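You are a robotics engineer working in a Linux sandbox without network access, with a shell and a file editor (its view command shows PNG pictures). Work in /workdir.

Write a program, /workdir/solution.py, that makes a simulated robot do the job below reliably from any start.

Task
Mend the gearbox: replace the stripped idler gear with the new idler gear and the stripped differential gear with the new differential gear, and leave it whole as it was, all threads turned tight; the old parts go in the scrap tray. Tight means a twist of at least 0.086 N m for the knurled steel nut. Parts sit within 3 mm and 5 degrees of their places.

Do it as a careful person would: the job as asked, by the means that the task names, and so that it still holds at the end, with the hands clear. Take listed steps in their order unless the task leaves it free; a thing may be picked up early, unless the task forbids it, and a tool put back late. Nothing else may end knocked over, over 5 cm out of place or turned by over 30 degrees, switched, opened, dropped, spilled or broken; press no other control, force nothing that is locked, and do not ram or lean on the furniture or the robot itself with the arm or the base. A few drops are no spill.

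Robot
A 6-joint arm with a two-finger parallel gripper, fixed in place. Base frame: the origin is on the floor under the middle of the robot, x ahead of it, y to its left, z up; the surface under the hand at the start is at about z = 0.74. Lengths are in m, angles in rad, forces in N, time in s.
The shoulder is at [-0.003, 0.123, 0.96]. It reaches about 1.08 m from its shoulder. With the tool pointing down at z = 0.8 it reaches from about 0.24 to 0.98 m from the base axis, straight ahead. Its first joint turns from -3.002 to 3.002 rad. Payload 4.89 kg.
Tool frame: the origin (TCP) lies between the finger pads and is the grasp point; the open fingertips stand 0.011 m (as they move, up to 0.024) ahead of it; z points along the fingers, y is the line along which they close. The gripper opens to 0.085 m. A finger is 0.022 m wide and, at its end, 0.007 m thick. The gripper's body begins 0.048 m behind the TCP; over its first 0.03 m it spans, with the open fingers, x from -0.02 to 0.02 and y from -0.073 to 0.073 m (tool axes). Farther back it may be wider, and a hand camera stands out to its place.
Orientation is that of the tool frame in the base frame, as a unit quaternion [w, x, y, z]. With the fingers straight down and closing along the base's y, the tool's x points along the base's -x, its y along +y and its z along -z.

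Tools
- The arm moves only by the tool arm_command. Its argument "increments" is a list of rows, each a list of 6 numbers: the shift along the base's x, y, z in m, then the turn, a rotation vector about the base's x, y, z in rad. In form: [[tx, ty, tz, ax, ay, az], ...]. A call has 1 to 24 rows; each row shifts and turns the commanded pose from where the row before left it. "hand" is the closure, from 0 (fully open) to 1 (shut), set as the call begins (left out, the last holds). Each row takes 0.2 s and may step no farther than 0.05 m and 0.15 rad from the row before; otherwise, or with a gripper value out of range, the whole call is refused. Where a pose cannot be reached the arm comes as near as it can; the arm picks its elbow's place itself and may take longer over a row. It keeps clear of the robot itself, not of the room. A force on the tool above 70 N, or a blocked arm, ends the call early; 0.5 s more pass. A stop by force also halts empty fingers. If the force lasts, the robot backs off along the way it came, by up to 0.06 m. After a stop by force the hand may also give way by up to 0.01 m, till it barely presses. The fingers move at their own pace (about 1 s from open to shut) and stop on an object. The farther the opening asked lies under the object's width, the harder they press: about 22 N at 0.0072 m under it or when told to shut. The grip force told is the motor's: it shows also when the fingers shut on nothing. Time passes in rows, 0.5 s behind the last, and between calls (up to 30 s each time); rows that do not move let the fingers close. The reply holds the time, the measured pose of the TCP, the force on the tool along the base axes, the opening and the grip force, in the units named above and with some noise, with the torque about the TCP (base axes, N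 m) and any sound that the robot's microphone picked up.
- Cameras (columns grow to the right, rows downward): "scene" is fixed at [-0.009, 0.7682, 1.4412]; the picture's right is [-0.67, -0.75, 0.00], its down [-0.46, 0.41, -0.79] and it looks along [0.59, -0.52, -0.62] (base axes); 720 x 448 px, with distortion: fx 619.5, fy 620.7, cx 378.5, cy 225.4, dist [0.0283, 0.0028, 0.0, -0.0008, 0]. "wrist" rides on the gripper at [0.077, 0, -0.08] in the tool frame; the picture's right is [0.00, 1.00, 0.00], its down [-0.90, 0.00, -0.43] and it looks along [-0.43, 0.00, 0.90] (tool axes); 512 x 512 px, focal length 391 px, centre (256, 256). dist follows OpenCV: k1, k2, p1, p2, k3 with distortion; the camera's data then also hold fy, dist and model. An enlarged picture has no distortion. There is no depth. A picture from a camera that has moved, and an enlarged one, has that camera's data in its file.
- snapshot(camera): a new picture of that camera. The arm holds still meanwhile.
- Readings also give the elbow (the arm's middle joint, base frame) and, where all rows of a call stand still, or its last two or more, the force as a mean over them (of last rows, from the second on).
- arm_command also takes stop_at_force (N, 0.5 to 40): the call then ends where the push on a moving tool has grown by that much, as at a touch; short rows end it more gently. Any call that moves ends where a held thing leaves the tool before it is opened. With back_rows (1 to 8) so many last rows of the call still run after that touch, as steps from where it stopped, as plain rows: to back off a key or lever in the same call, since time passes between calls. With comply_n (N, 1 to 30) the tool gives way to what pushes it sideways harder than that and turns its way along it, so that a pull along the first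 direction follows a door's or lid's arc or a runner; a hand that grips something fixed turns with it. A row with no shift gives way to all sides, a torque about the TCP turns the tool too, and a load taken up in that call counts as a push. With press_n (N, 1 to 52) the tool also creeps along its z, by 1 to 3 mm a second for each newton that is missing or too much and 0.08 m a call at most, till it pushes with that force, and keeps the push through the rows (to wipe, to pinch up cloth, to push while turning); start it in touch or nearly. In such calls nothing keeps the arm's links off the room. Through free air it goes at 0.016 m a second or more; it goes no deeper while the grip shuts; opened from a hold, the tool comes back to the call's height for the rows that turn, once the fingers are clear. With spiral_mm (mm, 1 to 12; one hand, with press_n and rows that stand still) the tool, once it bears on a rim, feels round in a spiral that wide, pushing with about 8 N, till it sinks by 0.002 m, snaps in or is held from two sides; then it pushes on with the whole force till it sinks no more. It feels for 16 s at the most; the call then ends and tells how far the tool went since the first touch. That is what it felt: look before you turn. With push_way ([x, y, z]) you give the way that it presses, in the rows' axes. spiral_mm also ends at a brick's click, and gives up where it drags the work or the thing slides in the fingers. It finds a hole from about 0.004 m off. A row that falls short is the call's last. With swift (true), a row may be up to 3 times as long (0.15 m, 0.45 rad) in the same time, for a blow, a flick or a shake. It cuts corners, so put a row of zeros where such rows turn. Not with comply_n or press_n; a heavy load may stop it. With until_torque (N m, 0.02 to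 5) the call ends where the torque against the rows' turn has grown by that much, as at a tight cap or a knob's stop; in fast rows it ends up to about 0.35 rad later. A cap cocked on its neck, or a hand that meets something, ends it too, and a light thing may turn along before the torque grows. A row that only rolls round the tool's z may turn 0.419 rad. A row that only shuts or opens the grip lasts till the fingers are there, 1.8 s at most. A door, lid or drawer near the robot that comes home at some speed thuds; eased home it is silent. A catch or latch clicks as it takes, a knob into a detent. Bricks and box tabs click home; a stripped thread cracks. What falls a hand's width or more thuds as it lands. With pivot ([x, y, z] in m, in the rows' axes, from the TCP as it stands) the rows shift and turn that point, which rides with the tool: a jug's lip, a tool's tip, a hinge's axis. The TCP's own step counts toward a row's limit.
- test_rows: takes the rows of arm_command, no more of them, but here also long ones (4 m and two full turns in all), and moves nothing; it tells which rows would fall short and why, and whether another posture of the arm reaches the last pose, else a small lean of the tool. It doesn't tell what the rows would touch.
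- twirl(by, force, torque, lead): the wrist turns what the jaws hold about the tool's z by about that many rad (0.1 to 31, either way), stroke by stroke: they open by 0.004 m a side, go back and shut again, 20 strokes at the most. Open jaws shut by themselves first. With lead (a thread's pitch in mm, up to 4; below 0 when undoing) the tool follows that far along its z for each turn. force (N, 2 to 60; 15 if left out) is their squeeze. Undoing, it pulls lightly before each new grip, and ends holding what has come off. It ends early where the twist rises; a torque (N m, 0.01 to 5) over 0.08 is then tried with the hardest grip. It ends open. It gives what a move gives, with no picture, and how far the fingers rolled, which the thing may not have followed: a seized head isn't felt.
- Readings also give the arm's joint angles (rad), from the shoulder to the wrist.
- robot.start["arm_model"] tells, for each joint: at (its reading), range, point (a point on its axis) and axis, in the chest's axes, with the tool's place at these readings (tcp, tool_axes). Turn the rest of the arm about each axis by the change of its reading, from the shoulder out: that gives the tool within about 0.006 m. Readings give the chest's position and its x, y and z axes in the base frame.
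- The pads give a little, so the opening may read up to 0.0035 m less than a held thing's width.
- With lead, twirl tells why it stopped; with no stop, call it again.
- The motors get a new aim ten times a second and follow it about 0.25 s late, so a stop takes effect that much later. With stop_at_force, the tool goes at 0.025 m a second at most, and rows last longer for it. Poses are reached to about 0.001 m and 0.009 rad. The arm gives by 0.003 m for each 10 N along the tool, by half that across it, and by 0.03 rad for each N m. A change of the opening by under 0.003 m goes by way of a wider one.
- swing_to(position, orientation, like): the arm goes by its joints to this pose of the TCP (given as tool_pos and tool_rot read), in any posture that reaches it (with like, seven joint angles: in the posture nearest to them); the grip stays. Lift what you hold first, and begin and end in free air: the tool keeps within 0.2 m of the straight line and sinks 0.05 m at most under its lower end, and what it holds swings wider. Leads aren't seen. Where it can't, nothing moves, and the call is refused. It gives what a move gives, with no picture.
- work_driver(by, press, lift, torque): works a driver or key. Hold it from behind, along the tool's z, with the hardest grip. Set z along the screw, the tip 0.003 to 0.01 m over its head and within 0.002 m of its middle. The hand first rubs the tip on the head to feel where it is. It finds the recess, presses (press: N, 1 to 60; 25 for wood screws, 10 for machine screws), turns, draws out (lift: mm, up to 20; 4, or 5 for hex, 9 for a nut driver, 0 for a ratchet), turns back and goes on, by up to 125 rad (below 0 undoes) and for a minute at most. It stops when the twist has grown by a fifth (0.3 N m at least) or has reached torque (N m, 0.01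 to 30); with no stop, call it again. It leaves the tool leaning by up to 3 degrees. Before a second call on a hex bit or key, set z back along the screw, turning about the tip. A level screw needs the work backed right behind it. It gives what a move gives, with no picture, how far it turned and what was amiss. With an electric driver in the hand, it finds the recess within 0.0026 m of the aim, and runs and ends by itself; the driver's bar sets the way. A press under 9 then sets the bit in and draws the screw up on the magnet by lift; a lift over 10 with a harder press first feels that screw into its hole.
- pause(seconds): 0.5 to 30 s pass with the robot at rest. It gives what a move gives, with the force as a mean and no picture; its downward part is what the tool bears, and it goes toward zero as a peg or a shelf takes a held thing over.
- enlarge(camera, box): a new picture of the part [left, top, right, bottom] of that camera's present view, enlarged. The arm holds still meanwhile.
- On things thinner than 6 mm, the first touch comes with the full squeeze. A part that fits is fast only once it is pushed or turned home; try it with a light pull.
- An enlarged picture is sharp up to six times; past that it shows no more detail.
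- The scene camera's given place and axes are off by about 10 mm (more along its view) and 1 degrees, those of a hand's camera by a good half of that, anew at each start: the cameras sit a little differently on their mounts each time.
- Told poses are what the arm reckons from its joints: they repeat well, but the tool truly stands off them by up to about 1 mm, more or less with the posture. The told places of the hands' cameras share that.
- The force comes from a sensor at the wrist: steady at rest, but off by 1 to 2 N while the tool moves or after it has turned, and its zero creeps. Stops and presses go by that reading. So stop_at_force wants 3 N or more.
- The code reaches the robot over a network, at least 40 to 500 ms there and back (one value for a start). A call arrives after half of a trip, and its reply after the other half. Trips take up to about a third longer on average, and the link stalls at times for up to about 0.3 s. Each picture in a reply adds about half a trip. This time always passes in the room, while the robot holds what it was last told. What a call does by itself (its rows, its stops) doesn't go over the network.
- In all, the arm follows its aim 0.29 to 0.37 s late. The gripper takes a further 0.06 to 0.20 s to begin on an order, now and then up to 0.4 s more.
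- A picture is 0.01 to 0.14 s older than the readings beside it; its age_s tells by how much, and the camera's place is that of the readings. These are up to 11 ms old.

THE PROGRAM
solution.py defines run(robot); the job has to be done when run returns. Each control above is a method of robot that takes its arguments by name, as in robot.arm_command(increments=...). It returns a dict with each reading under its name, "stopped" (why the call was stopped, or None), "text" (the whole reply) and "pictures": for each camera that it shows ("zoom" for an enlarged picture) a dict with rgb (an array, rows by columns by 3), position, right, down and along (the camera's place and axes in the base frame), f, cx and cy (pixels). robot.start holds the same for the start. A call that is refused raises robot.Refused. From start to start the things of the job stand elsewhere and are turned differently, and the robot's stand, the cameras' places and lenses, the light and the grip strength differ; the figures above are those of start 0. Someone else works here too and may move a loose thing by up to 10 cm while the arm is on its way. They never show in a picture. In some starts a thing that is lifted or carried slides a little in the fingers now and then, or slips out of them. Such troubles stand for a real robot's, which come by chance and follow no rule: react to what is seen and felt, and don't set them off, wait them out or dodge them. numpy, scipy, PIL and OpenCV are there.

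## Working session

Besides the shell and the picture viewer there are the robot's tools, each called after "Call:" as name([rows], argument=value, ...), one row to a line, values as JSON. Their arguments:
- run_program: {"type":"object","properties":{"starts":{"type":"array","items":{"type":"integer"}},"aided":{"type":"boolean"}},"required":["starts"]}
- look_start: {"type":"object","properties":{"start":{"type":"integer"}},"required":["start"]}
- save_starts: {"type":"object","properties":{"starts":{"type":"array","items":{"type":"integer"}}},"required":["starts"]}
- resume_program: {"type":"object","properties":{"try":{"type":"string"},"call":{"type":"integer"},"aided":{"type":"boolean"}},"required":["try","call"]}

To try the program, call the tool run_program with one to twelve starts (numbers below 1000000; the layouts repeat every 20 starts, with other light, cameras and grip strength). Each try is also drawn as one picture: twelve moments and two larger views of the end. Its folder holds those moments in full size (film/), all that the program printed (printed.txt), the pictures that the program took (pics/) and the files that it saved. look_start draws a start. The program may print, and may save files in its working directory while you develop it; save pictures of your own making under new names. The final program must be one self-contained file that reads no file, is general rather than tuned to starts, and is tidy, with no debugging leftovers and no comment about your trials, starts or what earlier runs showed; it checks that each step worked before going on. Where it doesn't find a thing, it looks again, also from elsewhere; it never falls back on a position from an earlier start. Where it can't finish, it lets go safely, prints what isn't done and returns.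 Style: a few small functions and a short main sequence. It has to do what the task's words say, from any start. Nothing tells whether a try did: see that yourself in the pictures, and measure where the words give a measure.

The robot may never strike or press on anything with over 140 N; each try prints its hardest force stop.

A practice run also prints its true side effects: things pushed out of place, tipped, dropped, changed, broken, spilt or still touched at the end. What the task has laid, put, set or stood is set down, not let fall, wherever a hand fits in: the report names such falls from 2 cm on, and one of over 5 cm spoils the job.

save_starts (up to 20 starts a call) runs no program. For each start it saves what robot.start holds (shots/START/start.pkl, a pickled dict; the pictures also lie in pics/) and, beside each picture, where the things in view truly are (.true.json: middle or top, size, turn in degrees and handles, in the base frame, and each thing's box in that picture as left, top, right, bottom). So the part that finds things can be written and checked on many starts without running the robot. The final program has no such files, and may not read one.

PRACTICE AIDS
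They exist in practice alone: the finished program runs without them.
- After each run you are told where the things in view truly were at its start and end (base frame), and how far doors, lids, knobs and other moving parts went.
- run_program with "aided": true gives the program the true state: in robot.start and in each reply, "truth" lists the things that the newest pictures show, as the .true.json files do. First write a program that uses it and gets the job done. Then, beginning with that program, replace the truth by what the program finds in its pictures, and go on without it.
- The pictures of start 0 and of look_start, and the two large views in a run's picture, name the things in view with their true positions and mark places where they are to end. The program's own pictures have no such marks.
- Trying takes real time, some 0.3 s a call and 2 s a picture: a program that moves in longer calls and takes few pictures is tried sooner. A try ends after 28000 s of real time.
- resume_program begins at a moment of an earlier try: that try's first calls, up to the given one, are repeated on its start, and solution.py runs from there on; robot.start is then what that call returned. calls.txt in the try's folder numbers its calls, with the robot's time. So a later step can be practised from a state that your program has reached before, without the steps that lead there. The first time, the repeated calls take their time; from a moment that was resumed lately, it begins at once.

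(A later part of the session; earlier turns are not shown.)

```bash
cd /workdir && cat src/f_work.py src/g_job.py; cat dr.sh lg.sh; cat devwrap.py
```

```text
# ---------------------------------------------------------------- handling the parts

THREAD = 4.3 * MM  # a nut's rise from tight to free
PLAY = 12 * MM  # how much wider than a part the fingers open
TIPPING = 1.2  # how far the hand leans to tip a part over
TIGHT, FIRM = .125, .18  # N m: the twist that must be felt on a nut, and what it then gets if the grip allows


class Mechanic(Bench):
    """Takes parts off, lays them down and fits them."""

    def grips(self, part, kind, slant):
        """The hand's poses on a part and their costs; the best has that slant, is across the case and has room."""
        turns, slants = grid(kind.turns, np.unique([slant, *span(.5, .25)])).T
        hands = part.pose @ grip_poses(kind, turns, slants)
        points = carry(hands, np.vstack([finger_points(kind), HAND[HAND[:, 2] < .11]]))
        room = sum(weight * np.minimum(self.headroom(points, margin, part), MM)
                   for weight, margin in ((1, 0), (.4, 3 * MM)))
        wrist = np.abs(self.arm.unwound(hands) - self.arm.middle_yaw(hands))
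        tried = sum(norm(hands - hand, axis=(1, 2)) < .4 for hand in part.tried)
        costs = (np.abs(wrap(yaw_of(hands) - yaw_of(self.case) - ACROSS)) + 5 * np.abs(hands[:, 2, 1]) - room / MM
                 + 20 * np.maximum(wrist - 2.3, 0) + 12 * np.abs(slants - slant) + 4 * kind.axis[0] * np.cos(turns)
                 + 12 * tried + 8 * (kind is not part.kind))
        return [(cost, kind, hand) for cost, hand in zip(costs, hands)]

    def reach_for(self, part, slant=0.):
        """Bring the open fingers down round a part."""
        grips = [grip for kind in (part.kind, *part.kind.regrips) for grip in self.grips(part, kind, slant)]
        for _, part.kind, hand in sorted(grips, key=lambda grip: grip[0]):
            if self.arm.reaches(raised(hand, .08), hand):
                break
        else:
            raise Trouble(f"the {part.name} is out of reach")
        part.tried.append(hand)
        above = hand @ upright((0, 0, part.kind.depth + 3 * MM))
        self.travel(raised(above, .02), part.kind.width + PLAY)
        self.arm.line_up(above)
        self.arm.aim = self.arm.pose
        self.arm.go(hand, step=2.5 * MM, stop_at_force=4)
        part.tried.clear()

    def check_grip(self):
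        part = self.held
        if abs(self.arm.gap - part.kind.width + MM) > 3.5 * MM:
            raise Trouble(f"the {part.name} is not in the hand")

    def see_grip(self):
        """Look just where the part lies in the fingers, and that it has not slid."""
        self.check_grip()
        part, hand = self.held, self.arm.pose
        pose, score = fit_held(self.look(carry(hand @ self.load, footprint(part.kind))), part.kind, hand, self.load)
        if score < FAIR_FIT:
            raise Trouble(f"the {part.name} does not lie right in the hand")
        self.load = inv(hand) @ pose

    def pick_up(self, part, slant=0.):
        """Grip a part, unscrew it if it is a nut on its thread, and lift it clear."""
        self.reach_for(part, slant)
        threaded = part.proper is NUT and self.is_on_pin(part)
        if threaded and part.mounted:
            self.turn_nut(part, 6.8 * TURN, SHUT)
        part.mounted = False
        clear = 6 * MM - min(self.headroom(carry(part.pose, underside(part.kind)), 2 * MM, part), 0)
        for _ in range(8):
            self.arm.set_gap(SHUT)
            start = self.arm.aim
            self.held, self.load = part, inv(self.arm.pose) @ part.pose
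            self.load[1, 3] = 0  # the fingers centre it
            self.check_grip()
            if not self.arm.feel(start[2, 3] + clear, 6):
                return self.check_grip()
            self.check_grip()
            self.held = None
            self.arm.go(start, part.kind.width + PLAY, step=2 * MM)
            if not threaded:
                break
            self.turn_nut(part, TURN, SHUT)
        raise Trouble(f"the {part.name} does not come free")

    def let_go(self):
        part, self.held = self.held, None
        part.pose = self.arm.pose @ self.load
        self.arm.set_gap(part.kind.width + PLAY)

    def lose_track(self, part):
        """Note that a part has left the hand, and may have fallen any way."""
        middle = carry(self.arm.pose @ self.load, [(0, 0, -part.kind.height / 2)])
        place = (*middle[0, :2], self.ground(middle, but=part)[0] + part.kind.height)
        part.pose, part.fallen, self.held = upright(place, yaw_of(self.arm.pose @ self.load)), True, None

    def free_place(self, frame, floor, wish):
        """The hand's pose that lays the held part on a floor of that frame, near the wish, with room round it."""
        part, level = self.held, frame[2, 3] + floor
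        places = grid(span(.1, .01), span(.28, .01), [floor + part.kind.height])
        yaw = yaw_of(self.case) - yaw_of(frame) + ACROSS + yaw_of(self.load)
        poses = frame @ upright(places[np.argsort(norm(places[:, :2] - wish, axis=1))], yaw)
        for spare in (9 * MM, 4 * MM):
            around = np.vstack([footprint(part.kind, spare), carry(inv(self.load), finger_points(part.kind, spare))])
            for pose, hand in zip(poses, poses @ inv(self.load)):
                if (self.ground(carry(pose, around), but=part).max() < level + MM
                        and self.ground(carry(pose, footprint(part.kind)), but=part).min() > level - MM
                        and self.headroom(carry(hand, HAND), 10 * MM, part) > 0
                        and self.arm.reaches(raised(hand, .1))):
                    return hand
        raise Trouble(f"there is no room for the {part.name}")

    def lay_down(self, hand):
        self.travel(hand)
        self.arm.move(raised(hand, 10 * MM), step=5 * MM, stop_at_force=6)
        self.check_grip()
        if not self.arm.feel(hand[2, 3] - 12 * MM, 3.5):
            raise Trouble(f"the {self.held.name} met no floor")
        self.check_grip()
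        self.let_go()

    def lay_aside(self):
        wish = (.1, 0) if self.held.kind is COVER else (0, -.14)
        self.lay_down(self.free_place(self.case, 0, wish))

    def tipping_place(self):
        """A pose low over the board, leaning sideways so that the arm stays high, with room for the whole hand."""
        part = self.held
        places = grid(span(.06, .02), span(.26, .02), [0])
        for place in carry(self.case, places[np.argsort(norm(places[:, :2] - (-.05, -.12), axis=1))]):
            for side in (-ACROSS, ACROSS):
                hand = upright(place, bearing(upright(place)) + side) @ pose_of(turn=(0, TIPPING, 0))
                hand = raised(hand, self.floor - carry(hand, finger_points(part.kind))[:, 2].min())
                middle = carry(hand @ self.load, (0, 0, -part.kind.height / 2))
                around = self.ground(middle + footprint(part.kind, 20 * MM), but=part)
                if (np.abs(around - self.floor).max() < MM and self.headroom(carry(hand, HAND), 15 * MM, part) > 3 * MM
                        and self.arm.reaches(upright(place + (0, 0, .11), yaw_of(hand)), raised(hand, .09), hand)):
                    return hand
        raise Trouble(f"there is no room to turn the {part.name} over")

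    def tip_over(self):
        """Lay the held part down with the hand leaning far over, which brings it a face nearer to upright."""
        part, hand = self.held, self.tipping_place()
        above = upright(hand[:3, 3] + (0, 0, .09), yaw_of(hand))
        self.travel(above)
        self.arm.go(raised(hand, .09))
        self.lay_down(hand)
        self.lose_track(part)
        self.arm.go(raised(hand, .09))
        self.arm.go(above)

    def hand_for(self, pose):
        """The hand's pose that brings the held part to that pose, or to one that looks the same."""
        miss = wrap(yaw_of(self.case) + ACROSS - yaw_of(pose @ inv(self.load)))
        pitch = self.held.kind.pitch
        return pose @ upright(yaw=miss - wrap(miss, pitch) if pitch else miss) @ inv(self.load)

    def entry(self, part):
        """How high over its seat a part is clear of its pin."""
        return part.pin_top - part.seat[2, 3] + part.kind.height + 3 * MM

    def offset(self, part):
        """A part's pose as seen from its seat."""
        return inv(self.case @ part.seat) @ part.pose

    def is_on_pin(self, part):
        x, y, z = self.offset(part)[:3, 3]
        return not part.kind.axis[0] and np.hypot(x, y) < 2.5 * MM and -2 * MM < z < self.entry(part) - 6 * MM

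    def is_seated(self, part):
        offset = self.offset(part)
        spin = wrap(yaw_of(offset), part.kind.pitch) if part.kind.pitch else 0
        return (part.kind is part.proper and self.is_on_pin(part) and offset[2, 3] < 1.5 * MM
                and lean_of(offset) < .07 and abs(spin) < .07)

    def insert(self):
        """Slide the held part over its pin, feeling for the hole where it catches."""
        part, seat = self.held, self.case @ self.held.seat
        self.travel(self.hand_for(seat))
        self.arm.line_up(raised(self.hand_for(seat), self.entry(part)))
        self.see_grip()
        hand = self.hand_for(seat)
        self.arm.aim = self.arm.pose
        self.arm.go(raised(hand, self.entry(part) - MM), step=2 * MM)
        rest = hand[2, 3] + (THREAD if part.kind is NUT else 0)
        for _ in range(8):
            before = self.arm.pose[2, 3]
            self.arm.feel(rest - 4 * MM)
            self.check_grip()
            if self.arm.pose[2, 3] < rest + 2 * MM:
                return self.let_go()
            if self.arm.pose[2, 3] > before - MM:
                self.arm.command([STILL] * 5, press_n=6, spiral_mm=3)
                self.arm.aim = self.arm.pose
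        raise Trouble(f"the {part.name} does not go on")

    def swing_room(self, nut):
        """The yaws between which the hand may turn a nut: less where it stands beside the shaft."""
        beside = 0 < abs(nut.seat[1, 3] - 38 * MM) < .05
        if beside:
            return self.arm.unwound(self.case @ upright(yaw=ACROSS)) + np.array([-.8, .8])
        return self.arm.middle_yaw(nut.pose) + np.array([-2.7, 2.7])

    def turn_nut(self, nut, angle, gap):
        """Turn a nut stroke by stroke (above 0 undoes), following it along its thread."""
        low, high = self.swing_room(nut)
        count = 1 + int(abs(angle) / (high - low))
        begin = (low + high - angle / count) / 2
        seat, rise = self.floor + nut.seat[2, 3], 0.
        for _ in range(count):
            free = self.arm.roll(begin, NUT.width + 7 * MM, rise) and self.arm.roll(begin + angle / count, gap)
            if not free or abs(self.arm.gap - NUT.width + MM) > 2.5 * MM:
                raise Trouble(f"the {nut.name} could not be turned")
            rise = np.clip(nut.pose[2, 3] + angle / count * LEAD / TURN, seat, seat + THREAD) - nut.pose[2, 3]
            nut.pose = raised(nut.pose, rise)
        nut.pose = raised(nut.pose, -rise)

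    def tighten(self, nut):
        """Run a nut down its stud with a light grip, then turn it with a hard one till the twist is there."""
        height = np.clip(self.offset(nut)[2, 3], 0, THREAD)
        nut.pose = raised(self.case @ nut.seat, height)
        self.reach_for(nut)
        self.turn_nut(nut, -(height / LEAD + .3) * TURN, NUT.width - 4 * MM)
        begin = self.arm.unwound(self.case @ upright(yaw=ACROSS + .4))
        if not any(self.arm.twirl(begin, TIGHT) for _ in range(12)):
            nut.fallen = True
            self.pick_up(nut)
            raise Trouble(f"the {nut.name} does not get tight")
        self.arm.twirl(begin, FIRM)
        nut.mounted = True

    def recover(self):
        """After a step went wrong: lift the hand, and lay down what it still holds."""
        if self.held and self.arm.gap < self.held.kind.width - 4.5 * MM:
            self.lose_track(self.held)
        if not self.held and self.arm.gap < OPEN - PLAY:
            self.arm.set_gap(self.arm.gap + PLAY / 2)
        self.arm.aim = self.arm.pose
        self.arm.move(at_height(self.arm.aim, max(self.arm.aim[2, 3], self.floor + .11)), step=5 * MM, stop_at_force=10)
        if self.held:
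            self.lay_aside()


# ---------------------------------------------------------------- the steps: each says True once it sees its result

def locate(mechanic, part):
    mechanic.find(part)
    return True


def set_aside(mechanic, part):
    if part.mounted:
        mechanic.find_case()
    else:
        mechanic.find(part)
        x, y, z = carry(inv(mechanic.case), part.pose[:3, 3])
        if lean_of(part.pose) < .1 and z < part.kind.height + 2 * MM and (abs(x) > .06 or abs(y) > .1):
            return True
    mechanic.pick_up(part)
    mechanic.lay_aside()


def scrap(mechanic, part):
    if part.mounted:
        mechanic.find_case()
        if mechanic.inspect(part, part.pose):  # the new gear is to mesh as this one does
            part.seat[:] = part.seat @ upright(yaw=wrap(yaw_of(mechanic.offset(part)), part.kind.pitch))
        mechanic.find_tray()
        part.pose = mechanic.case @ part.seat
    else:
        mechanic.find_tray()
        mechanic.find(part)
        x, y, z = carry(inv(mechanic.tray), part.pose[:3, 3])
        if abs(x) < .045 and abs(y) < .055 and z < TRAY_FLOOR + part.kind.height + 3 * MM:
            return True
    mechanic.pick_up(part)
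    mechanic.lay_down(mechanic.free_place(mechanic.tray, TRAY_FLOOR, (0, .03 if part.kind is IDLER else -.02)))


def fit(mechanic, part):
    mechanic.find_case()
    mechanic.find(part)
    if mechanic.is_seated(part) and (part.mounted or part.kind is not NUT):
        part.mounted = True
        return True
    if part.kind is NUT and mechanic.is_on_pin(part) and not part.mounted:
        mechanic.tighten(part)
        return False
    mechanic.pick_up(part, part.kind.slant)
    if part.kind is part.proper and lean_of(mechanic.load) < .1:
        mechanic.insert()
    elif part.kind is not part.proper and mechanic.load[0, :3] @ part.kind.axis < .1:
        mechanic.tip_over()
    else:
        mechanic.lay_aside()


def persist(mechanic, step, part):
    """Repeat a step till it is seen to be done, or till the same trouble has come four times."""
    troubles = [None]
    for _ in range(16):
        try:
            if troubles[-1]:
                mechanic.recover()
            if step(mechanic, part):
                return
            troubles.append(None)
        except (Trouble, mechanic.robot.Refused) as trouble:
            troubles.append(str(trouble))
            if troubles.count(str(trouble)) == 4:
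                raise
    raise Trouble(troubles[-1] or f"the {part.name} does not stay where it is put")


def withdraw(mechanic):
    """Leave the hand empty and clear of the work."""
    try:
        if mechanic.case is not None:
            mechanic.recover()
            mechanic.travel(mechanic.case @ upright((-.08, 0, .25)), OPEN)
    except (Trouble, mechanic.robot.Refused) as trouble:
        print(f"The hand could not withdraw: {trouble}.")


def run(robot):
    top_nut = make_part("spur gear's nut", NUT, STEEL, 38, 68, 67)
    spur = make_part("spur gear", SPUR, ORANGE, 38, 56, 67)
    nuts = [make_part("cover's nut", NUT, STEEL, y, 44, 43) for y in (-66, 66)]
    cover = make_part("cover", COVER, NAVY, 0, 32, 67)
    old = [make_part("stripped idler gear", IDLER, BROWN, 15, 28, 27),
           make_part("stripped differential gear", DIFF, BROWN, -24, 42, 27)]
    new = [Part(gear.name.replace("stripped", "new"), gear.kind, WHITE, gear.seat, gear.pin_top) for gear in old]
    outer = [top_nut, spur, *nuts, cover]
    mechanic = Mechanic(robot, outer + old + new)
    steps = ([(locate, gear) for gear in new] + [(set_aside, part) for part in outer]
             + [(scrap, gear) for gear in old] + [(fit, part) for part in new + outer[::-1]])
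    try:
        mechanic.find_gearbox()
        mechanic.find_tray()
        while steps:
            persist(mechanic, *steps[0])
            steps.pop(0)
        print("The gearbox is mended.")
    except (Trouble, robot.Refused) as trouble:
        left = "; ".join(f"{step.__name__.replace('_', ' ')} the {part.name}" for step, part in steps)
        print(f"Stopped, because {trouble}. Not done: {left}.")
    withdraw(mechanic)
#!/bin/bash
# per try: steps that had a drop or trouble, with their outcome
for d in runs/$1*; do echo "== ${d#runs/} $(tail -1 $d/log.txt)"; grep -E 'DROP|TROUBLE|CRASH|REFUSED|tip_over|STOP.*left' $d/log.txt | sed -E 's/; the commanded pose.*//; s/stopped in row [0-9]*: //; s/the force on the tool changed by as much as was asked/force/' | grep -v "let go on purpose" | awk '{k=$0; sub(/^\[[0-9 ]*\]/,"",k); if(k==p){n++}else{if(n)printf "   (x%d more)\n",n; n=0; print}; p=k} END{if(n)printf "   (x%d more)\n",n}' | cut -c1-${2:-130}; done
#!/bin/bash
# lg.sh run from to : log lines of calls in a range
awk -v a=$2 -v b=$3 '{n=substr($1,2)+0; if(n>=a&&n<=b)print}' runs/$1/log.txt | cut -c1-${4:-200}


# ======== practice-only logging ========
import time as _time, traceback as _tb, pickle as _pk, functools as _ft
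_L=open('log.txt','w',buffering=1); _S={'n':0,'t':0,'truth':[],'pics':[],'rec':[]}
def log(*a): print(f"[{_S['n']} {_S['t']:.0f}]",*a,file=_L)
def _f(p):
    return 'None' if p is None else f"({p[0,3]*1e3:.1f} {p[1,3]*1e3:.1f} {p[2,3]*1e3:.1f} y{np.degrees(yaw_of(p)):.1f} l{np.degrees(lean_of(p)):.1f})"
CAP=3000
_SKIP=('tool_pos','tool_rot','contact_force','ft_torque','finger_gap','grip_force','joint','elbow','chest','clock','mean force')
class _Robot:
    def __init__(s,r): s._r=r; s.start=r.start; s.Refused=r.Refused
    def __getattr__(s,k):
        def call(**kw):
            _S['n']+=1
            if _S["t"]>CAP or _time.process_time()>CAP/4: raise RuntimeError('practice cap')
            try: r=getattr(s._r,k)(**kw)
            except s._r.Refused as e:
                log('REFUSED',k,e); raise
            _S['t']=r.get('clock',_S['t'])
            if k in('snapshot','enlarge'):
                _S['pics'].append(_S['n']); _S['truth']=r.get('truth',[])
                for t in _S['truth']:
                    if 'centre' in t:
                        key=f"{t['name']} {t['centre']} yaw {t['yaw']} tilt {t['tilt']}"
                        if key not in _S.setdefault('seen',set()): _S['seen'].add(key); log('   T',key)
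            elif k=='test_rows':
                _S['short']=_S.get('short',0)+('fall short' in r['text'])
            elif 'tool_pos' in r:
                a=Arm.__new__(Arm); a.reading=r
                ex=' | '.join(l for l in r['text'].split('\n') if not l.startswith(_SKIP))
                o={q:(round(v,2) if isinstance(v,float) else v) for q,v in kw.items() if q!='increments'}
                log('  .',len(kw.get('increments',[])),o,_f(a.pose),'F',r['contact_force'],'Tz',r['ft_torque'][2],'gap',r['finger_gap'],r['grip_force'],('STOP '+str(r['stopped'])[:90] if r['stopped'] else ''),ex[:200] if 'sound' in ex or 'spiral_mm' in kw or r['stopped'] else '')
            return r
        return call
def _true(part,pose,kind=None):
    c=carry(pose,(0,0,-(kind or part.kind).height/2)); name={'spur gear':'spur gear','cover':'gearbox cover'}.get(part.name,'knurled steel nut' if 'nut' in part.name else part.name.replace('new ',''))
    T=[t for t in _S['truth'] if t['name']==name and 'centre' in t]
    if not T: return ''
    t=min(T,key=lambda t:norm(c-t['centre'])); return f"err {((c-t['centre'])*1e3).round(1).tolist()} true yaw {t['yaw']} tilt {t['tilt']}"
_fp=fit_part
def kname(kind):
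    for n in('NUT','SPUR','COVER','IDLER','DIFF'):
        k=globals()[n]
        if kind is k: return n
        if kind in k.upsets: return f'{n}.upsets[{k.upsets.index(kind)}]'
    return 'other'
def fit_part(views,part,guess):
    t=_time.process_time(); fits=_fp(views,part,guess); pics=_S['pics'][-len(views):]; seen=[]
    for score,kind,pose in fits:
        if kind not in seen:
            seen.append(kind); log(' FIT',kname(kind),part.name,pics,f'{score:.2f}',_f(pose),'moved',_f(inv(guess)@pose),_true(part,pose,kind),f'{_time.process_time()-t:.1f}s')
            _S['rec'].append((kname(kind),part.name,pics,views[0].mount,guess,pose,score,_S['truth'],views[0].grey))
    if not fits:
        log(' FIT none',part.name,pics,f'{_time.process_time()-t:.1f}s'); _S['rec'].append(('none',part.name,pics,views[0].mount,guess,guess,0,_S['truth'],views[0].grey))
    _pk.dump(_S['rec'],open('rec.pkl','wb'))
    return fits
_fh=fit_held
def fit_held(view,kind,hand,load):
    t=_time.process_time(); pose,score=_fh(view,kind,hand,load); pics=_S['pics'][-1:]; part=_S['m'].held
    log(' FIT held',part.name,pics,f'{score:.2f}',_f(pose),'slid',_f(inv(hand)@pose@inv(upright(yaw=yaw_of(load)))-np.pad(load[:3,3:],((0,1),(3,0)))),_true(part,pose),f'{_time.process_time()-t:.1f}s')
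    _S['rec'].append(('fit_held',part.name,pics,view.mount,(hand,load),pose,score,_S['truth'])); _pk.dump(_S['rec'],open('rec.pkl','wb'))
    return pose,score
_fm=fit_mount
def fit_mount(views,case):
    pose,score=_fm(views,case); log(' MOUNT',f'{score:.2f}',views[0].mount.round(4),_f(pose),[round(float(match([v],WHOLE,pose[None],.0003)[0]),2) for v in views]); return pose,score
_rf=refine
def refine(views,shape,*a,**k):
    pose,score=_rf(views,shape,*a,**k)
    if shape is CASE: log(' CASE',_S['pics'][-1],f'{score:.2f}',_f(pose))
    return pose,score
def _wrapm(cls,name):
    f=getattr(cls,name)
    def g(s,*a,**k):
        _S['m']=s; log('>',name,*[x.name for x in a if isinstance(x,Part)])
        try: r=f(s,*a,**k)
        except Trouble as e:
            if not getattr(e,'seen',0): log('TROUBLE',e); e.seen=1
            raise
        if name=='calibrate': log(' CAL',s.mount.round(4),round(s.grey,3),_f(s.case))
        if name=='find_tray': log(' TRAY',_f(inv(s.case)@s.tray))
        if name=='find' : log(' OFFSET',a[0].name,_f(s.offset(a[0])))
        if name=='see_grip' : log(' LOAD',s.held.name,_f(s.load))
        return r
    setattr(cls,name,g)
for _n in 'calibrate find_case find_tray find pick_up lay_down insert tighten recover see_grip let_go tip_over'.split(): _wrapm(Mechanic,_n)
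_ps=persist
def persist(m,step,part):
    log('STEP',step.__name__,part.name); return _ps(m,step,part)
_run=run
def run(robot):
    try: _run(_Robot(robot))
    except Exception:
        log('CRASH',_tb.format_exc()); print(_tb.format_exc()[-600:])
    log('END',_S.get('short',0),'unreachable tests', f'cpu {_time.process_time():.0f}')
```

Call:
run_program(starts=[0,3,4,5,7,9,10,12,13,15,16,18], aided=true)

```text
start 0: the program ran to its end; ended at 1488 s after 726 calls; force stops 0; side effects: none; picture: runs/023_start0/film.png
truly, at the start (base frame, m): idler gear middle [0.468, 0.348, 0.756], turned -77.0 degrees; differential gear middle [0.347, 0.22, 0.754], turned -14.0 degrees; gearbox cover middle [0.544, 0.319, 0.772], turned -90.0 degrees; spur gear middle [0.544, 0.357, 0.8], turned -90.0 degrees; knurled steel nut middle [0.544, 0.385, 0.787], turned -90.0 degrees; knurled steel nut middle [0.544, 0.253, 0.787], turned -90.0 degrees; knurled steel nut middle [0.544, 0.357, 0.811], turned -90.0 degrees; stripped differential gear middle [0.544, 0.295, 0.777], turned -90.0 degrees; scrap top [0.604, 0.531, 0.753], turned -90.0 degrees; gearbox case middle [0.544, 0.321, 0.782], turned -90.0 degrees; gearbox board middle [0.569, 0.316, 0.747], turned -90.0 degrees; scrap tray middle [0.604, 0.531, 0.76], turned -90.0 degrees
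truly, at the end (base frame, m): idler gear middle [0.468, 0.348, 0.756], turned -77.0 degrees; differential gear middle [0.347, 0.22, 0.754], turned -14.0 degrees; gearbox cover middle [0.544, 0.319, 0.772], turned -90.0 degrees; spur gear middle [0.574, 0.139, 0.754], turned -90.0 degrees; knurled steel nut middle [0.544, 0.208, 0.755], turned 136.0 degrees; knurled steel nut middle [0.494, 0.179, 0.755], turned 116.0 degrees; knurled steel nut middle [0.544, 0.179, 0.755], turned 113.0 degrees; stripped differential gear middle [0.544, 0.295, 0.777], turned -90.0 degrees; scrap top [0.604, 0.531, 0.753], turned -90.0 degrees; gearbox case middle [0.544, 0.321, 0.782], turned -90.0 degrees; gearbox board middle [0.569, 0.316, 0.747], turned -90.0 degrees; scrap tray middle [0.604, 0.531, 0.76], turned -90.0 degrees; gearbox leaflet middle [0.844, 0.314, 0.873], turned -81.0 degrees
Stopped, because practice over. Not done: set aside the cover; scrap the stripped idler gear; scrap the stripped differential gear; fit the new idler gear; fit the new differential gear; fit the cover; fit the cover's nut; fit the cover's nut; fit the spur gear; fit the spur gear's nut.

start 3: the program ran to its end; ended at 820 s after 439 calls; force stops 0; side effects: none; picture: runs/023_start3/film.png
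truly, at the start (base frame, m): idler gear middle [0.298, -0.688, 0.756], turned 63.0 degrees; differential gear middle [0.054, -0.535, 0.76], turned -97.0 degrees; gearbox cover middle [0.369, -0.594, 0.772], turned 180.0 degrees; spur gear middle [0.407, -0.594, 0.8], turned -180.0 degrees; knurled steel nut middle [0.435, -0.594, 0.787], turned 180.0 degrees; knurled steel nut middle [0.303, -0.594, 0.787], turned 180.0 degrees; knurled steel nut middle [0.407, -0.594, 0.811], turned 180.0 degrees; stripped differential gear middle [0.345, -0.594, 0.777], turned -180.0 degrees; scrap top [0.581, -0.654, 0.753], turned -180.0 degrees; gearbox case middle [0.371, -0.594, 0.782], turned 180.0 degrees; scrap tray middle [0.581, -0.654, 0.76], turned -180.0 degrees; gearbox board middle [0.366, -0.619, 0.747], turned -180.0 degrees
truly, at the end (base frame, m): idler gear middle [0.298, -0.689, 0.756], turned 60.0 degrees; differential gear middle [0.053, -0.535, 0.76], turned -97.0 degrees; gearbox cover middle [0.4, -0.693, 0.758], turned 180.0 degrees; spur gear middle [0.189, -0.624, 0.754], turned -180.0 degrees; knurled steel nut middle [0.23, -0.544, 0.755], turned 63.0 degrees; knurled steel nut middle [0.26, -0.594, 0.755], turned 36.0 degrees; knurled steel nut middle [0.229, -0.594, 0.755], turned 25.0 degrees; stripped idler gear middle [0.385, -0.594, 0.77], turned -180.0 degrees; stripped differential gear middle [0.346, -0.594, 0.777], turned -180.0 degrees; scrap top [0.581, -0.654, 0.753], turned 180.0 degrees; gearbox case middle [0.372, -0.594, 0.782], turned -180.0 degrees; gearbox board middle [0.366, -0.619, 0.747], turned 180.0 degrees; scrap tray middle [0.581, -0.654, 0.76], turned 180.0 degrees; gearbox leaflet middle [0.394, -0.914, 0.873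], turned 166.0 degrees
Stopped, because the cover does not lie right in the hand. Not done: set aside the cover; scrap the stripped idler gear; scrap the stripped differential gear; fit the new idler gear; fit the new differential gear; fit the cover; fit the cover's nut; fit the cover's nut; fit the spur gear; fit the spur gear's nut.

start 4: the program ran to its end; ended at 1757 s after 955 calls; force stops 0; side effects: none; picture: runs/023_start4/film.png
truly, at the start (base frame, m): idler gear middle [0.351, 0.544, 0.756], turned 90.0 degrees; differential gear middle [0.274, 0.501, 0.763], turned -36.0 degrees; gearbox cover middle [0.159, 0.681, 0.772], turned -45.0 degrees; spur gear middle [0.132, 0.708, 0.8], turned -45.0 degrees; knurled steel nut middle [0.112, 0.728, 0.787], turned -45.0 degrees; knurled steel nut middle [0.206, 0.634, 0.787], turned -45.0 degrees; knurled steel nut middle [0.132, 0.708, 0.811], turned -45.0 degrees; stripped differential gear middle [0.176, 0.664, 0.777], turned -45.0 degrees; scrap top [0.052, 0.873, 0.753], turned -45.0 degrees; gearbox case middle [0.158, 0.682, 0.782], turned -45.0 degrees; gearbox board middle [0.179, 0.696, 0.747], turned -45.0 degrees; scrap tray middle [0.052, 0.873, 0.76], turned -45.0 degrees
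truly, at the end (base frame, m): idler gear middle [0.35, 0.545, 0.756], turned 90.0 degrees; differential gear middle [0.273, 0.501, 0.763], turned -35.0 degrees; gearbox cover middle [0.179, 0.705, 0.779], turned -44.0 degrees; spur gear middle [0.307, 0.59, 0.754], turned -45.0 degrees; knurled steel nut middle [0.222, 0.547, 0.755], turned -165.0 degrees; knurled steel nut middle [0.235, 0.604, 0.755], turned 161.0 degrees; knurled steel nut middle [0.258, 0.582, 0.755], turned 153.0 degrees; stripped idler gear middle [0.147, 0.692, 0.77], turned -45.0 degrees; stripped differential gear middle [0.175, 0.664, 0.777], turned -45.0 degrees; scrap top [0.051, 0.873, 0.753], turned -45.0 degrees; gearbox case middle [0.157, 0.683, 0.782], turned -45.0 degrees; gearbox board middle [0.178, 0.697, 0.747], turned -45.0 degrees; scrap tray middle [0.051, 0.873, 0.76], turned -45.0 degrees; gearbox leaflet middle [0.284, 0.967, 0.873], turned -47.0 degrees

               ~~~~~~~~~~~~^^^^^^^^^^^^^^^^^^^^^^
  File "solution.py", line 1364, in _command
    return _cm(s,rows,gap,**o)
  File "solution.py", line 627, in command
    self.reading = self.robot.arm_command(increments=np.array(rows, float).tolist(), **options)
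                   ~~~~~~~~~~~~~~~~~~~~~~^^^^^^^^^^^^^^^^^^^^^^^^^^^^^^^^^^^^^^^^^^^^^^^^^^^^^^
  File "solution.py", line 1240, in call
    if _S["t"]>CAP or _time.process_time()>CAP/4: raise RuntimeError('practice cap')
                                                  ^^^^^^^^^^^^^^^^^^^^^^^^^^^^^^^^^^
RuntimeError: practice cap

start 5: the program ran to its end; ended at 912 s after 486 calls; force stops 0; side effects: none; picture: runs/023_start5/film.png
truly, at the start (base frame, m): idler gear middle [0.467, -0.543, 0.747], turned 70.0 degrees; differential gear middle [0.445, -0.418, 0.763], turned -78.0 degrees; gearbox cover middle [0.681, -0.301, 0.772], turned -135.0 degrees; spur gear middle [0.708, -0.274, 0.8], turned -135.0 degrees; knurled steel nut middle [0.728, -0.254, 0.787], turned -135.0 degrees; knurled steel nut middle [0.634, -0.347, 0.787], turned -135.0 degrees; knurled steel nut middle [0.708, -0.274, 0.811], turned -135.0 degrees; stripped differential gear middle [0.664, -0.318, 0.777], turned -135.0 degrees; scrap top [0.873, -0.193, 0.753], turned -135.0 degrees
truly, at the end (base frame, m): differential gear middle [0.445, -0.418, 0.763], turned -78.0 degrees; gearbox cover middle [0.753, -0.371, 0.758], turned -135.0 degrees; spur gear middle [0.576, -0.449, 0.754], turned -141.0 degrees; knurled steel nut middle [0.547, -0.365, 0.755], turned 106.0 degrees; knurled steel nut middle [0.603, -0.378, 0.755], turned 89.0 degrees; knurled steel nut middle [0.582, -0.4, 0.755], turned 76.0 degrees; stripped idler gear middle [0.692, -0.29, 0.77], turned -135.0 degrees; stripped differential gear middle [0.665, -0.317, 0.777], turned -135.0 degrees; scrap top [0.873, -0.193, 0.753], turned -135.0 degrees; gearbox case middle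 [0.683, -0.299, 0.782], turned -135.0 degrees; gearbox board middle [0.697, -0.32, 0.747], turned -135.0 degrees; scrap tray middle [0.873, -0.193, 0.76], turned -135.0 degrees; gearbox leaflet middle [0.871, -0.527, 0.873], turned -146.0 degrees
Stopped, because the cover does not lie right in the hand. Not done: set aside the cover; scrap the stripped idler gear; scrap the stripped differential gear; fit the new idler gear; fit the new differential gear; fit the cover; fit the cover's nut; fit the cover's nut; fit the spur gear; fit the spur gear's nut.

start 7: the program ran to its end; ended at 1628 s after 786 calls; force stops 0; side effects: none; picture: runs/023_start7/film.png
truly, at the start (base frame, m): idler gear middle [0.147, -0.669, 0.756], turned 89.0 degrees; differential gear middle [0.048, -0.558, 0.763], turned 135.0 degrees; gearbox cover middle [0.319, -0.594, 0.772], turned 180.0 degrees; spur gear middle [0.357, -0.594, 0.8], turned -180.0 degrees; knurled steel nut middle [0.385, -0.594, 0.787], turned 180.0 degrees; knurled steel nut middle [0.253, -0.594, 0.787], turned 180.0 degrees; knurled steel nut middle [0.357, -0.594, 0.811], turned 180.0 degrees; stripped differential gear middle [0.295, -0.594, 0.777], turned -180.0 degrees; scrap top [0.531, -0.654, 0.753], turned -180.0 degrees; gearbox case middle [0.321, -0.594, 0.782], turned 180.0 degrees; gearbox board middle [0.316, -0.619, 0.747], turned -180.0 degrees; scrap tray middle [0.531, -0.654, 0.76], turned -180.0 degrees; gearbox leaflet middle [0.343, -0.88, 0.873], turned 178.0 degrees
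truly, at the end (base frame, m): idler gear middle [0.335, -0.594, 0.77], turned 62.0 degrees; differential gear middle [0.234, -0.67, 0.764], turned -161.0 degrees; gearbox cover middle [0.321, -0.696, 0.758], turned -178.0 degrees; spur gear middle [0.14, -0.575, 0.754], turned 180.0 degrees; knurled steel nut middle [0.192, -0.545, 0.755], turned 66.0 degrees; knurled steel nut middle [0.212, -0.595, 0.755], turned 40.0 degrees; knurled steel nut middle [0.181, -0.594, 0.755], turned 29.0 degrees; stripped idler gear middle [0.562, -0.653, 0.76], turned -175.0 degrees; stripped differential gear middle [0.512, -0.652, 0.767], turned -172.0 degrees; scrap top [0.532, -0.654, 0.753], turned 180.0 degrees; gearbox case middle [0.322, -0.594, 0.782], turned -180.0 degrees; gearbox board middle [0.317, -0.619, 0.747], turned 180.0 degrees; scrap tray middle [0.532, -0.654, 0.76], turned 180.0 degrees; gearbox leaflet middle [0.343, -0.88, 0.873], turned 178.0 degrees
 self.hover(spot, .25):
       ~~~~~~~~~~^^^^^^^^^^^
  File "solution.py", line 741, in hover
    if self.arm.reaches(hand):
       ~~~~~~~~~~~~~~~~^^^^^^
  File "solution.py", line 621, in reaches
    return "fall short" not in self.robot.test_rows(increments=rows.tolist())["text"]
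                               ~~~~~~~~~~~~~~~~~~~~^^^^^^^^^^^^^^^^^^^^^^^^^^
  File "solution.py", line 1240, in call
    if _S["t"]>CAP or _time.process_time()>CAP/4: raise RuntimeError('practice cap')
                                                  ^^^^^^^^^^^^^^^^^^^^^^^^^^^^^^^^^^
RuntimeError: practice cap

start 9: the program ran to its end; ended at 1496 s after 772 calls; force stops 0; side effects: none; picture: runs/023_start9/film.png
truly, at the start (base frame, m): idler gear middle [0.629, 0.32, 0.756], turned 101.0 degrees; differential gear middle [0.414, 0.398, 0.754], turned 168.0 degrees; gearbox cover middle [0.544, 0.319, 0.772], turned -90.0 degrees; spur gear middle [0.544, 0.357, 0.8], turned -90.0 degrees; knurled steel nut middle [0.544, 0.385, 0.787], turned -90.0 degrees; knurled steel nut middle [0.544, 0.253, 0.787], turned -90.0 degrees; knurled steel nut middle [0.544, 0.357, 0.811], turned -90.0 degrees; stripped differential gear middle [0.544, 0.295, 0.777], turned -90.0 degrees; scrap top [0.604, 0.531, 0.753], turned -90.0 degrees; gearbox case middle [0.544, 0.321, 0.782], turned -90.0 degrees; gearbox board middle [0.569, 0.316, 0.747], turned -90.0 degrees
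truly, at the end (base frame, m): idler gear middle [0.543, 0.335, 0.77], turned 170.0 degrees; differential gear middle [0.502, 0.129, 0.763], turned 156.0 degrees; gearbox cover middle [0.642, 0.219, 0.758], turned -90.0 degrees; spur gear middle [0.573, 0.139, 0.754], turned -90.0 degrees; knurled steel nut middle [0.493, 0.176, 0.755], turned 155.0 degrees; knurled steel nut middle [0.544, 0.211, 0.755], turned 121.0 degrees; knurled steel nut middle [0.543, 0.179, 0.755], turned 111.0 degrees; stripped idler gear middle [0.601, 0.561, 0.76], turned -85.0 degrees; stripped differential gear middle [0.601, 0.511, 0.767], turned -87.0 degrees; scrap top [0.604, 0.531, 0.753], turned -90.0 degrees; gearbox case middle [0.543, 0.322, 0.782], turned -90.0 degrees; gearbox board middle [0.569, 0.316, 0.747], turned -90.0 degrees; scrap tray middle [0.604, 0.531, 0.76], turned -90.0 degrees; gearbox leaflet middle [0.834, 0.419, 0.873], turned -94.0 degrees
Stopped, because practice over. Not done: scrap the stripped differential gear; fit the new idler gear; fit the new differential gear; fit the cover; fit the cover's nut; fit the cover's nut; fit the spur gear; fit the spur gear's nut.

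start 10: the program ran to its end; ended at 1751 s after 931 calls; force stops 0; side effects: none; picture: runs/023_start10/film.png
truly, at the start (base frame, m): idler gear middle [0.382, 0.628, 0.756], turned -165.0 degrees; differential gear middle [0.281, 0.485, 0.76], turned 48.0 degrees; gearbox cover middle [0.23, 0.681, 0.772], turned -45.0 degrees; spur gear middle [0.203, 0.708, 0.8], turned -45.0 degrees; knurled steel nut middle [0.183, 0.728, 0.787], turned -45.0 degrees; knurled steel nut middle [0.276, 0.634, 0.787], turned -45.0 degrees; knurled steel nut middle [0.203, 0.708, 0.811], turned -45.0 degrees; stripped differential gear middle [0.247, 0.664, 0.777], turned -45.0 degrees; scrap top [0.122, 0.873, 0.753], turned -45.0 degrees
truly, at the end (base frame, m): idler gear middle [0.383, 0.628, 0.756], turned -165.0 degrees; differential gear middle [0.282, 0.485, 0.76], turned 48.0 degrees; gearbox cover middle [0.217, 0.734, 0.785], turned -55.0 degrees; spur gear middle [0.38, 0.574, 0.754], turned -45.0 degrees; knurled steel nut middle [0.325, 0.532, 0.755], turned -174.0 degrees; knurled steel nut middle [0.31, 0.602, 0.755], turned 134.0 degrees; knurled steel nut middle [0.331, 0.581, 0.755], turned 129.0 degrees; stripped idler gear middle [0.221, 0.691, 0.77], turned -45.0 degrees; stripped differential gear middle [0.248, 0.664, 0.777], turned -45.0 degrees; scrap top [0.123, 0.873, 0.753], turned -45.0 degrees; gearbox case middle [0.23, 0.682, 0.782], turned -45.0 degrees; gearbox board middle [0.251, 0.696, 0.747], turned -45.0 degrees; scrap tray middle [0.123, 0.873, 0.76], turned -45.0 degrees; gearbox leaflet middle [0.395, 0.919, 0.873], turned -37.0 degrees
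d(self.look(carry(guess, footprint(part.kind, 12 * MM * part.fallen))))
                 ~~~~~~~~~^^^^^^^^^^^^^^^^^^^^^^^^^^^^^^^^^^^^^^^^^^^^^^^^^^^^^^^^^^^
  File "solution.py", line 717, in look
    return View(self.robot.enlarge(camera="wrist", box=box)["pictures"]["zoom"], self.mount, self.grey)
                ~~~~~~~~~~~~~~~~~~^^^^^^^^^^^^^^^^^^^^^^^^^
  File "solution.py", line 1240, in call
    if _S["t"]>CAP or _time.process_time()>CAP/4: raise RuntimeError('practice cap')
                                                  ^^^^^^^^^^^^^^^^^^^^^^^^^^^^^^^^^^
RuntimeError: practice cap

start 12: the program ran to its end; ended at 1666 s after 796 calls; force stops 0; side effects: none; picture: runs/023_start12/film.png
truly, at the start (base frame, m): idler gear middle [0.665, -0.151, 0.756], turned -23.0 degrees; differential gear middle [0.713, -0.026, 0.763], turned 136.0 degrees; gearbox cover middle [0.644, 0.119, 0.772], turned -90.0 degrees; spur gear middle [0.644, 0.157, 0.8], turned -90.0 degrees; knurled steel nut middle [0.644, 0.185, 0.787], turned -90.0 degrees; knurled steel nut middle [0.644, 0.053, 0.787], turned -90.0 degrees; knurled steel nut middle [0.644, 0.157, 0.811], turned -90.0 degrees; stripped differential gear middle [0.644, 0.095, 0.777], turned -90.0 degrees; scrap top [0.704, 0.331, 0.753], turned -90.0 degrees; gearbox case middle [0.644, 0.121, 0.782], turned -90.0 degrees; gearbox board middle [0.669, 0.116, 0.747], turned -90.0 degrees
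truly, at the end (base frame, m): idler gear middle [0.644, 0.133, 0.77], turned 116.0 degrees; differential gear middle [0.706, -0.068, 0.763], turned 68.0 degrees; gearbox cover middle [0.746, 0.119, 0.758], turned -87.0 degrees; spur gear middle [0.614, -0.062, 0.754], turned -80.0 degrees; knurled steel nut middle [0.593, -0.013, 0.755], turned 144.0 degrees; knurled steel nut middle [0.644, 0.008, 0.755], turned 144.0 degrees; knurled steel nut middle [0.644, -0.022, 0.755], turned 135.0 degrees; stripped idler gear middle [0.706, 0.308, 0.766], turned -91.0 degrees; stripped differential gear middle [0.691, 0.349, 0.767], turned -94.0 degrees; scrap top [0.704, 0.331, 0.753], turned -90.0 degrees; gearbox board middle [0.669, 0.116, 0.747], turned -90.0 degrees; gearbox case middle [0.644, 0.12, 0.782], turned -90.0 degrees; gearbox leaflet middle [0.961, 0.247, 0.873], turned -89.0 degrees; scrap tray middle [0.704, 0.331, 0.76], turned -90.0 degrees
^^^^^^^^^^^^^^^^^^^^^^^^^^^^^^^^^^^^^^^^^^^^^^^^^^^^
  File "solution.py", line 741, in hover
    if self.arm.reaches(hand):
       ~~~~~~~~~~~~~~~~^^^^^^
  File "solution.py", line 621, in reaches
    return "fall short" not in self.robot.test_rows(increments=rows.tolist())["text"]
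                               ~~~~~~~~~~~~~~~~~~~~^^^^^^^^^^^^^^^^^^^^^^^^^^
  File "solution.py", line 1240, in call
    if _S["t"]>CAP or _time.process_time()>CAP/4: raise RuntimeError('practice cap')
                                                  ^^^^^^^^^^^^^^^^^^^^^^^^^^^^^^^^^^
RuntimeError: practice cap

start 13: the program ran to its end; ended at 1335 s after 735 calls; force stops 0; side effects: none; picture: runs/023_start13/film.png
truly, at the start (base frame, m): idler gear middle [0.209, -0.722, 0.756], turned -97.0 degrees; differential gear middle [0.048, -0.627, 0.763], turned 112.0 degrees; gearbox cover middle [0.319, -0.644, 0.772], turned 180.0 degrees; spur gear middle [0.357, -0.644, 0.8], turned -180.0 degrees; knurled steel nut middle [0.385, -0.644, 0.787], turned 180.0 degrees; knurled steel nut middle [0.253, -0.644, 0.787], turned 180.0 degrees; knurled steel nut middle [0.357, -0.644, 0.811], turned 180.0 degrees; stripped differential gear middle [0.295, -0.644, 0.777], turned -180.0 degrees; scrap top [0.531, -0.704, 0.753], turned -180.0 degrees
truly, at the end (base frame, m): idler gear middle [0.209, -0.722, 0.756], turned -97.0 degrees; differential gear middle [0.048, -0.627, 0.763], turned 112.0 degrees; gearbox cover middle [0.319, -0.644, 0.772], turned -180.0 degrees; spur gear middle [0.335, -0.645, 0.803], turned -112.0 degrees; knurled steel nut middle [0.385, -0.644, 0.787], turned -180.0 degrees; knurled steel nut middle [0.253, -0.644, 0.787], turned -180.0 degrees; knurled steel nut middle [0.18, -0.644, 0.758], turned -90.0 degrees; stripped differential gear middle [0.295, -0.644, 0.777], turned -180.0 degrees; scrap top [0.531, -0.704, 0.753], turned -180.0 degrees; gearbox case middle [0.321, -0.644, 0.782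], turned -180.0 degrees; gearbox board middle [0.316, -0.669, 0.747], turned -180.0 degrees; scrap tray middle [0.531, -0.704, 0.76], turned -180.0 degrees; gearbox leaflet middle [0.352, -0.948, 0.873], turned -171.0 degrees
 self.hover(spot, .25):
       ~~~~~~~~~~^^^^^^^^^^^
  File "solution.py", line 741, in hover
    if self.arm.reaches(hand):
       ~~~~~~~~~~~~~~~~^^^^^^
  File "solution.py", line 621, in reaches
    return "fall short" not in self.robot.test_rows(increments=rows.tolist())["text"]
                               ~~~~~~~~~~~~~~~~~~~~^^^^^^^^^^^^^^^^^^^^^^^^^^
  File "solution.py", line 1240, in call
    if _S["t"]>CAP or _time.process_time()>CAP/4: raise RuntimeError('practice cap')
                                                  ^^^^^^^^^^^^^^^^^^^^^^^^^^^^^^^^^^
RuntimeError: practice cap

start 15: the program ran to its end; ended at 990 s after 431 calls; force stops 0; side effects: none; picture: runs/023_start15/film.png
truly, at the start (base frame, m): idler gear middle [0.372, 0.554, 0.756], turned 131.0 degrees; differential gear middle [0.055, 0.585, 0.754], turned 42.0 degrees; gearbox cover middle [0.159, 0.681, 0.772], turned -45.0 degrees; spur gear middle [0.132, 0.708, 0.8], turned -45.0 degrees; knurled steel nut middle [0.112, 0.728, 0.787], turned -45.0 degrees; knurled steel nut middle [0.206, 0.634, 0.787], turned -45.0 degrees; knurled steel nut middle [0.132, 0.708, 0.811], turned -45.0 degrees; stripped differential gear middle [0.176, 0.664, 0.777], turned -45.0 degrees; scrap top [0.052, 0.873, 0.753], turned -45.0 degrees
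truly, at the end (base frame, m): idler gear middle [0.372, 0.554, 0.756], turned 131.0 degrees; differential gear middle [0.055, 0.585, 0.754], turned 42.0 degrees; gearbox cover middle [0.159, 0.68, 0.772], turned -45.0 degrees; spur gear middle [0.132, 0.707, 0.8], turned -43.0 degrees; knurled steel nut middle [0.112, 0.727, 0.787], turned -45.0 degrees; knurled steel nut middle [0.206, 0.634, 0.787], turned -45.0 degrees; knurled steel nut middle [0.206, 0.633, 0.799], turned 144.0 degrees; stripped differential gear middle [0.176, 0.663, 0.777], turned -45.0 degrees; scrap top [0.052, 0.873, 0.753], turned -45.0 degrees; gearbox case middle [0.158, 0.682, 0.782], turned -45.0 degrees; gearbox board middle [0.179, 0.696, 0.747], turned -45.0 degrees; gearbox leaflet middle [0.391, 0.883, 0.873], turned -31.0 degrees; scrap tray middle [0.052, 0.873, 0.76], turned -45.0 degrees
^^^^^^^^^^
  File "solution.py", line 913, in reach_for
    if self.arm.reaches(raised(hand, .08), hand):
       ~~~~~~~~~~~~~~~~^^^^^^^^^^^^^^^^^^^^^^^^^
  File "solution.py", line 621, in reaches
    return "fall short" not in self.robot.test_rows(increments=rows.tolist())["text"]
                               ~~~~~~~~~~~~~~~~~~~~^^^^^^^^^^^^^^^^^^^^^^^^^^
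  File "solution.py", line 1240, in call
    if _S["t"]>CAP or _time.process_time()>CAP/4: raise RuntimeError('practice cap')
                                                  ^^^^^^^^^^^^^^^^^^^^^^^^^^^^^^^^^^
RuntimeError: practice cap

start 16: the program ran to its end; ended at 1475 s after 782 calls; force stops 0; side effects: none; picture: runs/023_start16/film.png
truly, at the start (base frame, m): idler gear middle [0.354, 0.445, 0.756], turned -1.0 degrees; differential gear middle [0.35, 0.592, 0.763], turned 42.0 degrees; gearbox cover middle [0.23, 0.681, 0.772], turned -45.0 degrees; spur gear middle [0.203, 0.708, 0.8], turned -45.0 degrees; knurled steel nut middle [0.183, 0.728, 0.787], turned -45.0 degrees; knurled steel nut middle [0.276, 0.634, 0.787], turned -45.0 degrees; knurled steel nut middle [0.203, 0.708, 0.811], turned -45.0 degrees; stripped differential gear middle [0.247, 0.664, 0.777], turned -45.0 degrees; scrap top [0.122, 0.873, 0.753], turned -45.0 degrees; gearbox case middle [0.228, 0.682, 0.782], turned -45.0 degrees; gearbox board middle [0.25, 0.696, 0.747], turned -45.0 degrees
truly, at the end (base frame, m): idler gear middle [0.354, 0.446, 0.756], turned -1.0 degrees; differential gear middle [0.351, 0.592, 0.763], turned 43.0 degrees; gearbox cover middle [0.231, 0.681, 0.772], turned -45.0 degrees; spur gear middle [0.357, 0.525, 0.754], turned -43.0 degrees; knurled steel nut middle [0.184, 0.728, 0.787], turned -45.0 degrees; knurled steel nut middle [0.407, 0.575, 0.755], turned -150.0 degrees; knurled steel nut middle [0.288, 0.567, 0.755], turned 157.0 degrees; stripped differential gear middle [0.247, 0.664, 0.777], turned -45.0 degrees; scrap top [0.123, 0.873, 0.753], turned -45.0 degrees; gearbox case middle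 [0.229, 0.682, 0.782], turned -45.0 degrees; gearbox board middle [0.25, 0.697, 0.747], turned -45.0 degrees; scrap tray middle [0.123, 0.873, 0.76], turned -45.0 degrees; gearbox leaflet middle [0.453, 0.895, 0.873], turned -38.0 degrees
Stopped, because practice over. Not done: set aside the cover's nut; set aside the cover's nut; set aside the cover; scrap the stripped idler gear; scrap the stripped differential gear; fit the new idler gear; fit the new differential gear; fit the cover; fit the cover's nut; fit the cover's nut; fit the spur gear; fit the spur gear's nut.

start 18: the program ran to its end; ended at 1488 s after 737 calls; force stops 0; side effects: none; picture: runs/023_start18/film.png
truly, at the start (base frame, m): idler gear middle [0.447, -0.569, 0.756], turned 72.0 degrees; differential gear middle [0.251, -0.548, 0.762], turned 147.0 degrees; gearbox cover middle [0.369, -0.644, 0.772], turned 180.0 degrees; spur gear middle [0.407, -0.644, 0.8], turned -180.0 degrees; knurled steel nut middle [0.435, -0.644, 0.787], turned 180.0 degrees; knurled steel nut middle [0.303, -0.644, 0.787], turned 180.0 degrees; knurled steel nut middle [0.407, -0.644, 0.811], turned 180.0 degrees; stripped differential gear middle [0.345, -0.644, 0.777], turned -180.0 degrees; scrap top [0.581, -0.704, 0.753], turned -180.0 degrees; gearbox case middle [0.371, -0.644, 0.782], turned 180.0 degrees; gearbox board middle [0.366, -0.669, 0.747], turned -180.0 degrees; scrap tray middle [0.581, -0.704, 0.76], turned -180.0 degrees
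truly, at the end (base frame, m): idler gear middle [0.447, -0.569, 0.756], turned 72.0 degrees; differential gear middle [0.251, -0.545, 0.761], turned 147.0 degrees; gearbox cover middle [0.37, -0.645, 0.772], turned -180.0 degrees; spur gear middle [0.408, -0.645, 0.8], turned 122.0 degrees; knurled steel nut middle [0.436, -0.645, 0.787], turned -180.0 degrees; knurled steel nut middle [0.259, -0.645, 0.755], turned -109.0 degrees; knurled steel nut middle [0.229, -0.645, 0.755], turned 26.0 degrees; stripped differential gear middle [0.346, -0.645, 0.777], turned -180.0 degrees; scrap top [0.581, -0.704, 0.753], turned -180.0 degrees; gearbox case middle [0.372, -0.645, 0.782], turned -180.0 degrees; gearbox board middle [0.366, -0.669, 0.747], turned -180.0 degrees; scrap tray middle [0.581, -0.704, 0.76], turned -180.0 degrees; gearbox leaflet middle [0.389, -0.948, 0.873], turned 166.0 degrees
Stopped, because practice over. Not done: set aside the cover's nut; set aside the cover's nut; set aside the cover; scrap the stripped idler gear; scrap the stripped differential gear; fit the new idler gear; fit the new differential gear; fit the cover; fit the cover's nut; fit the cover's nut; fit the spur gear; fit the spur gear's nut.
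```

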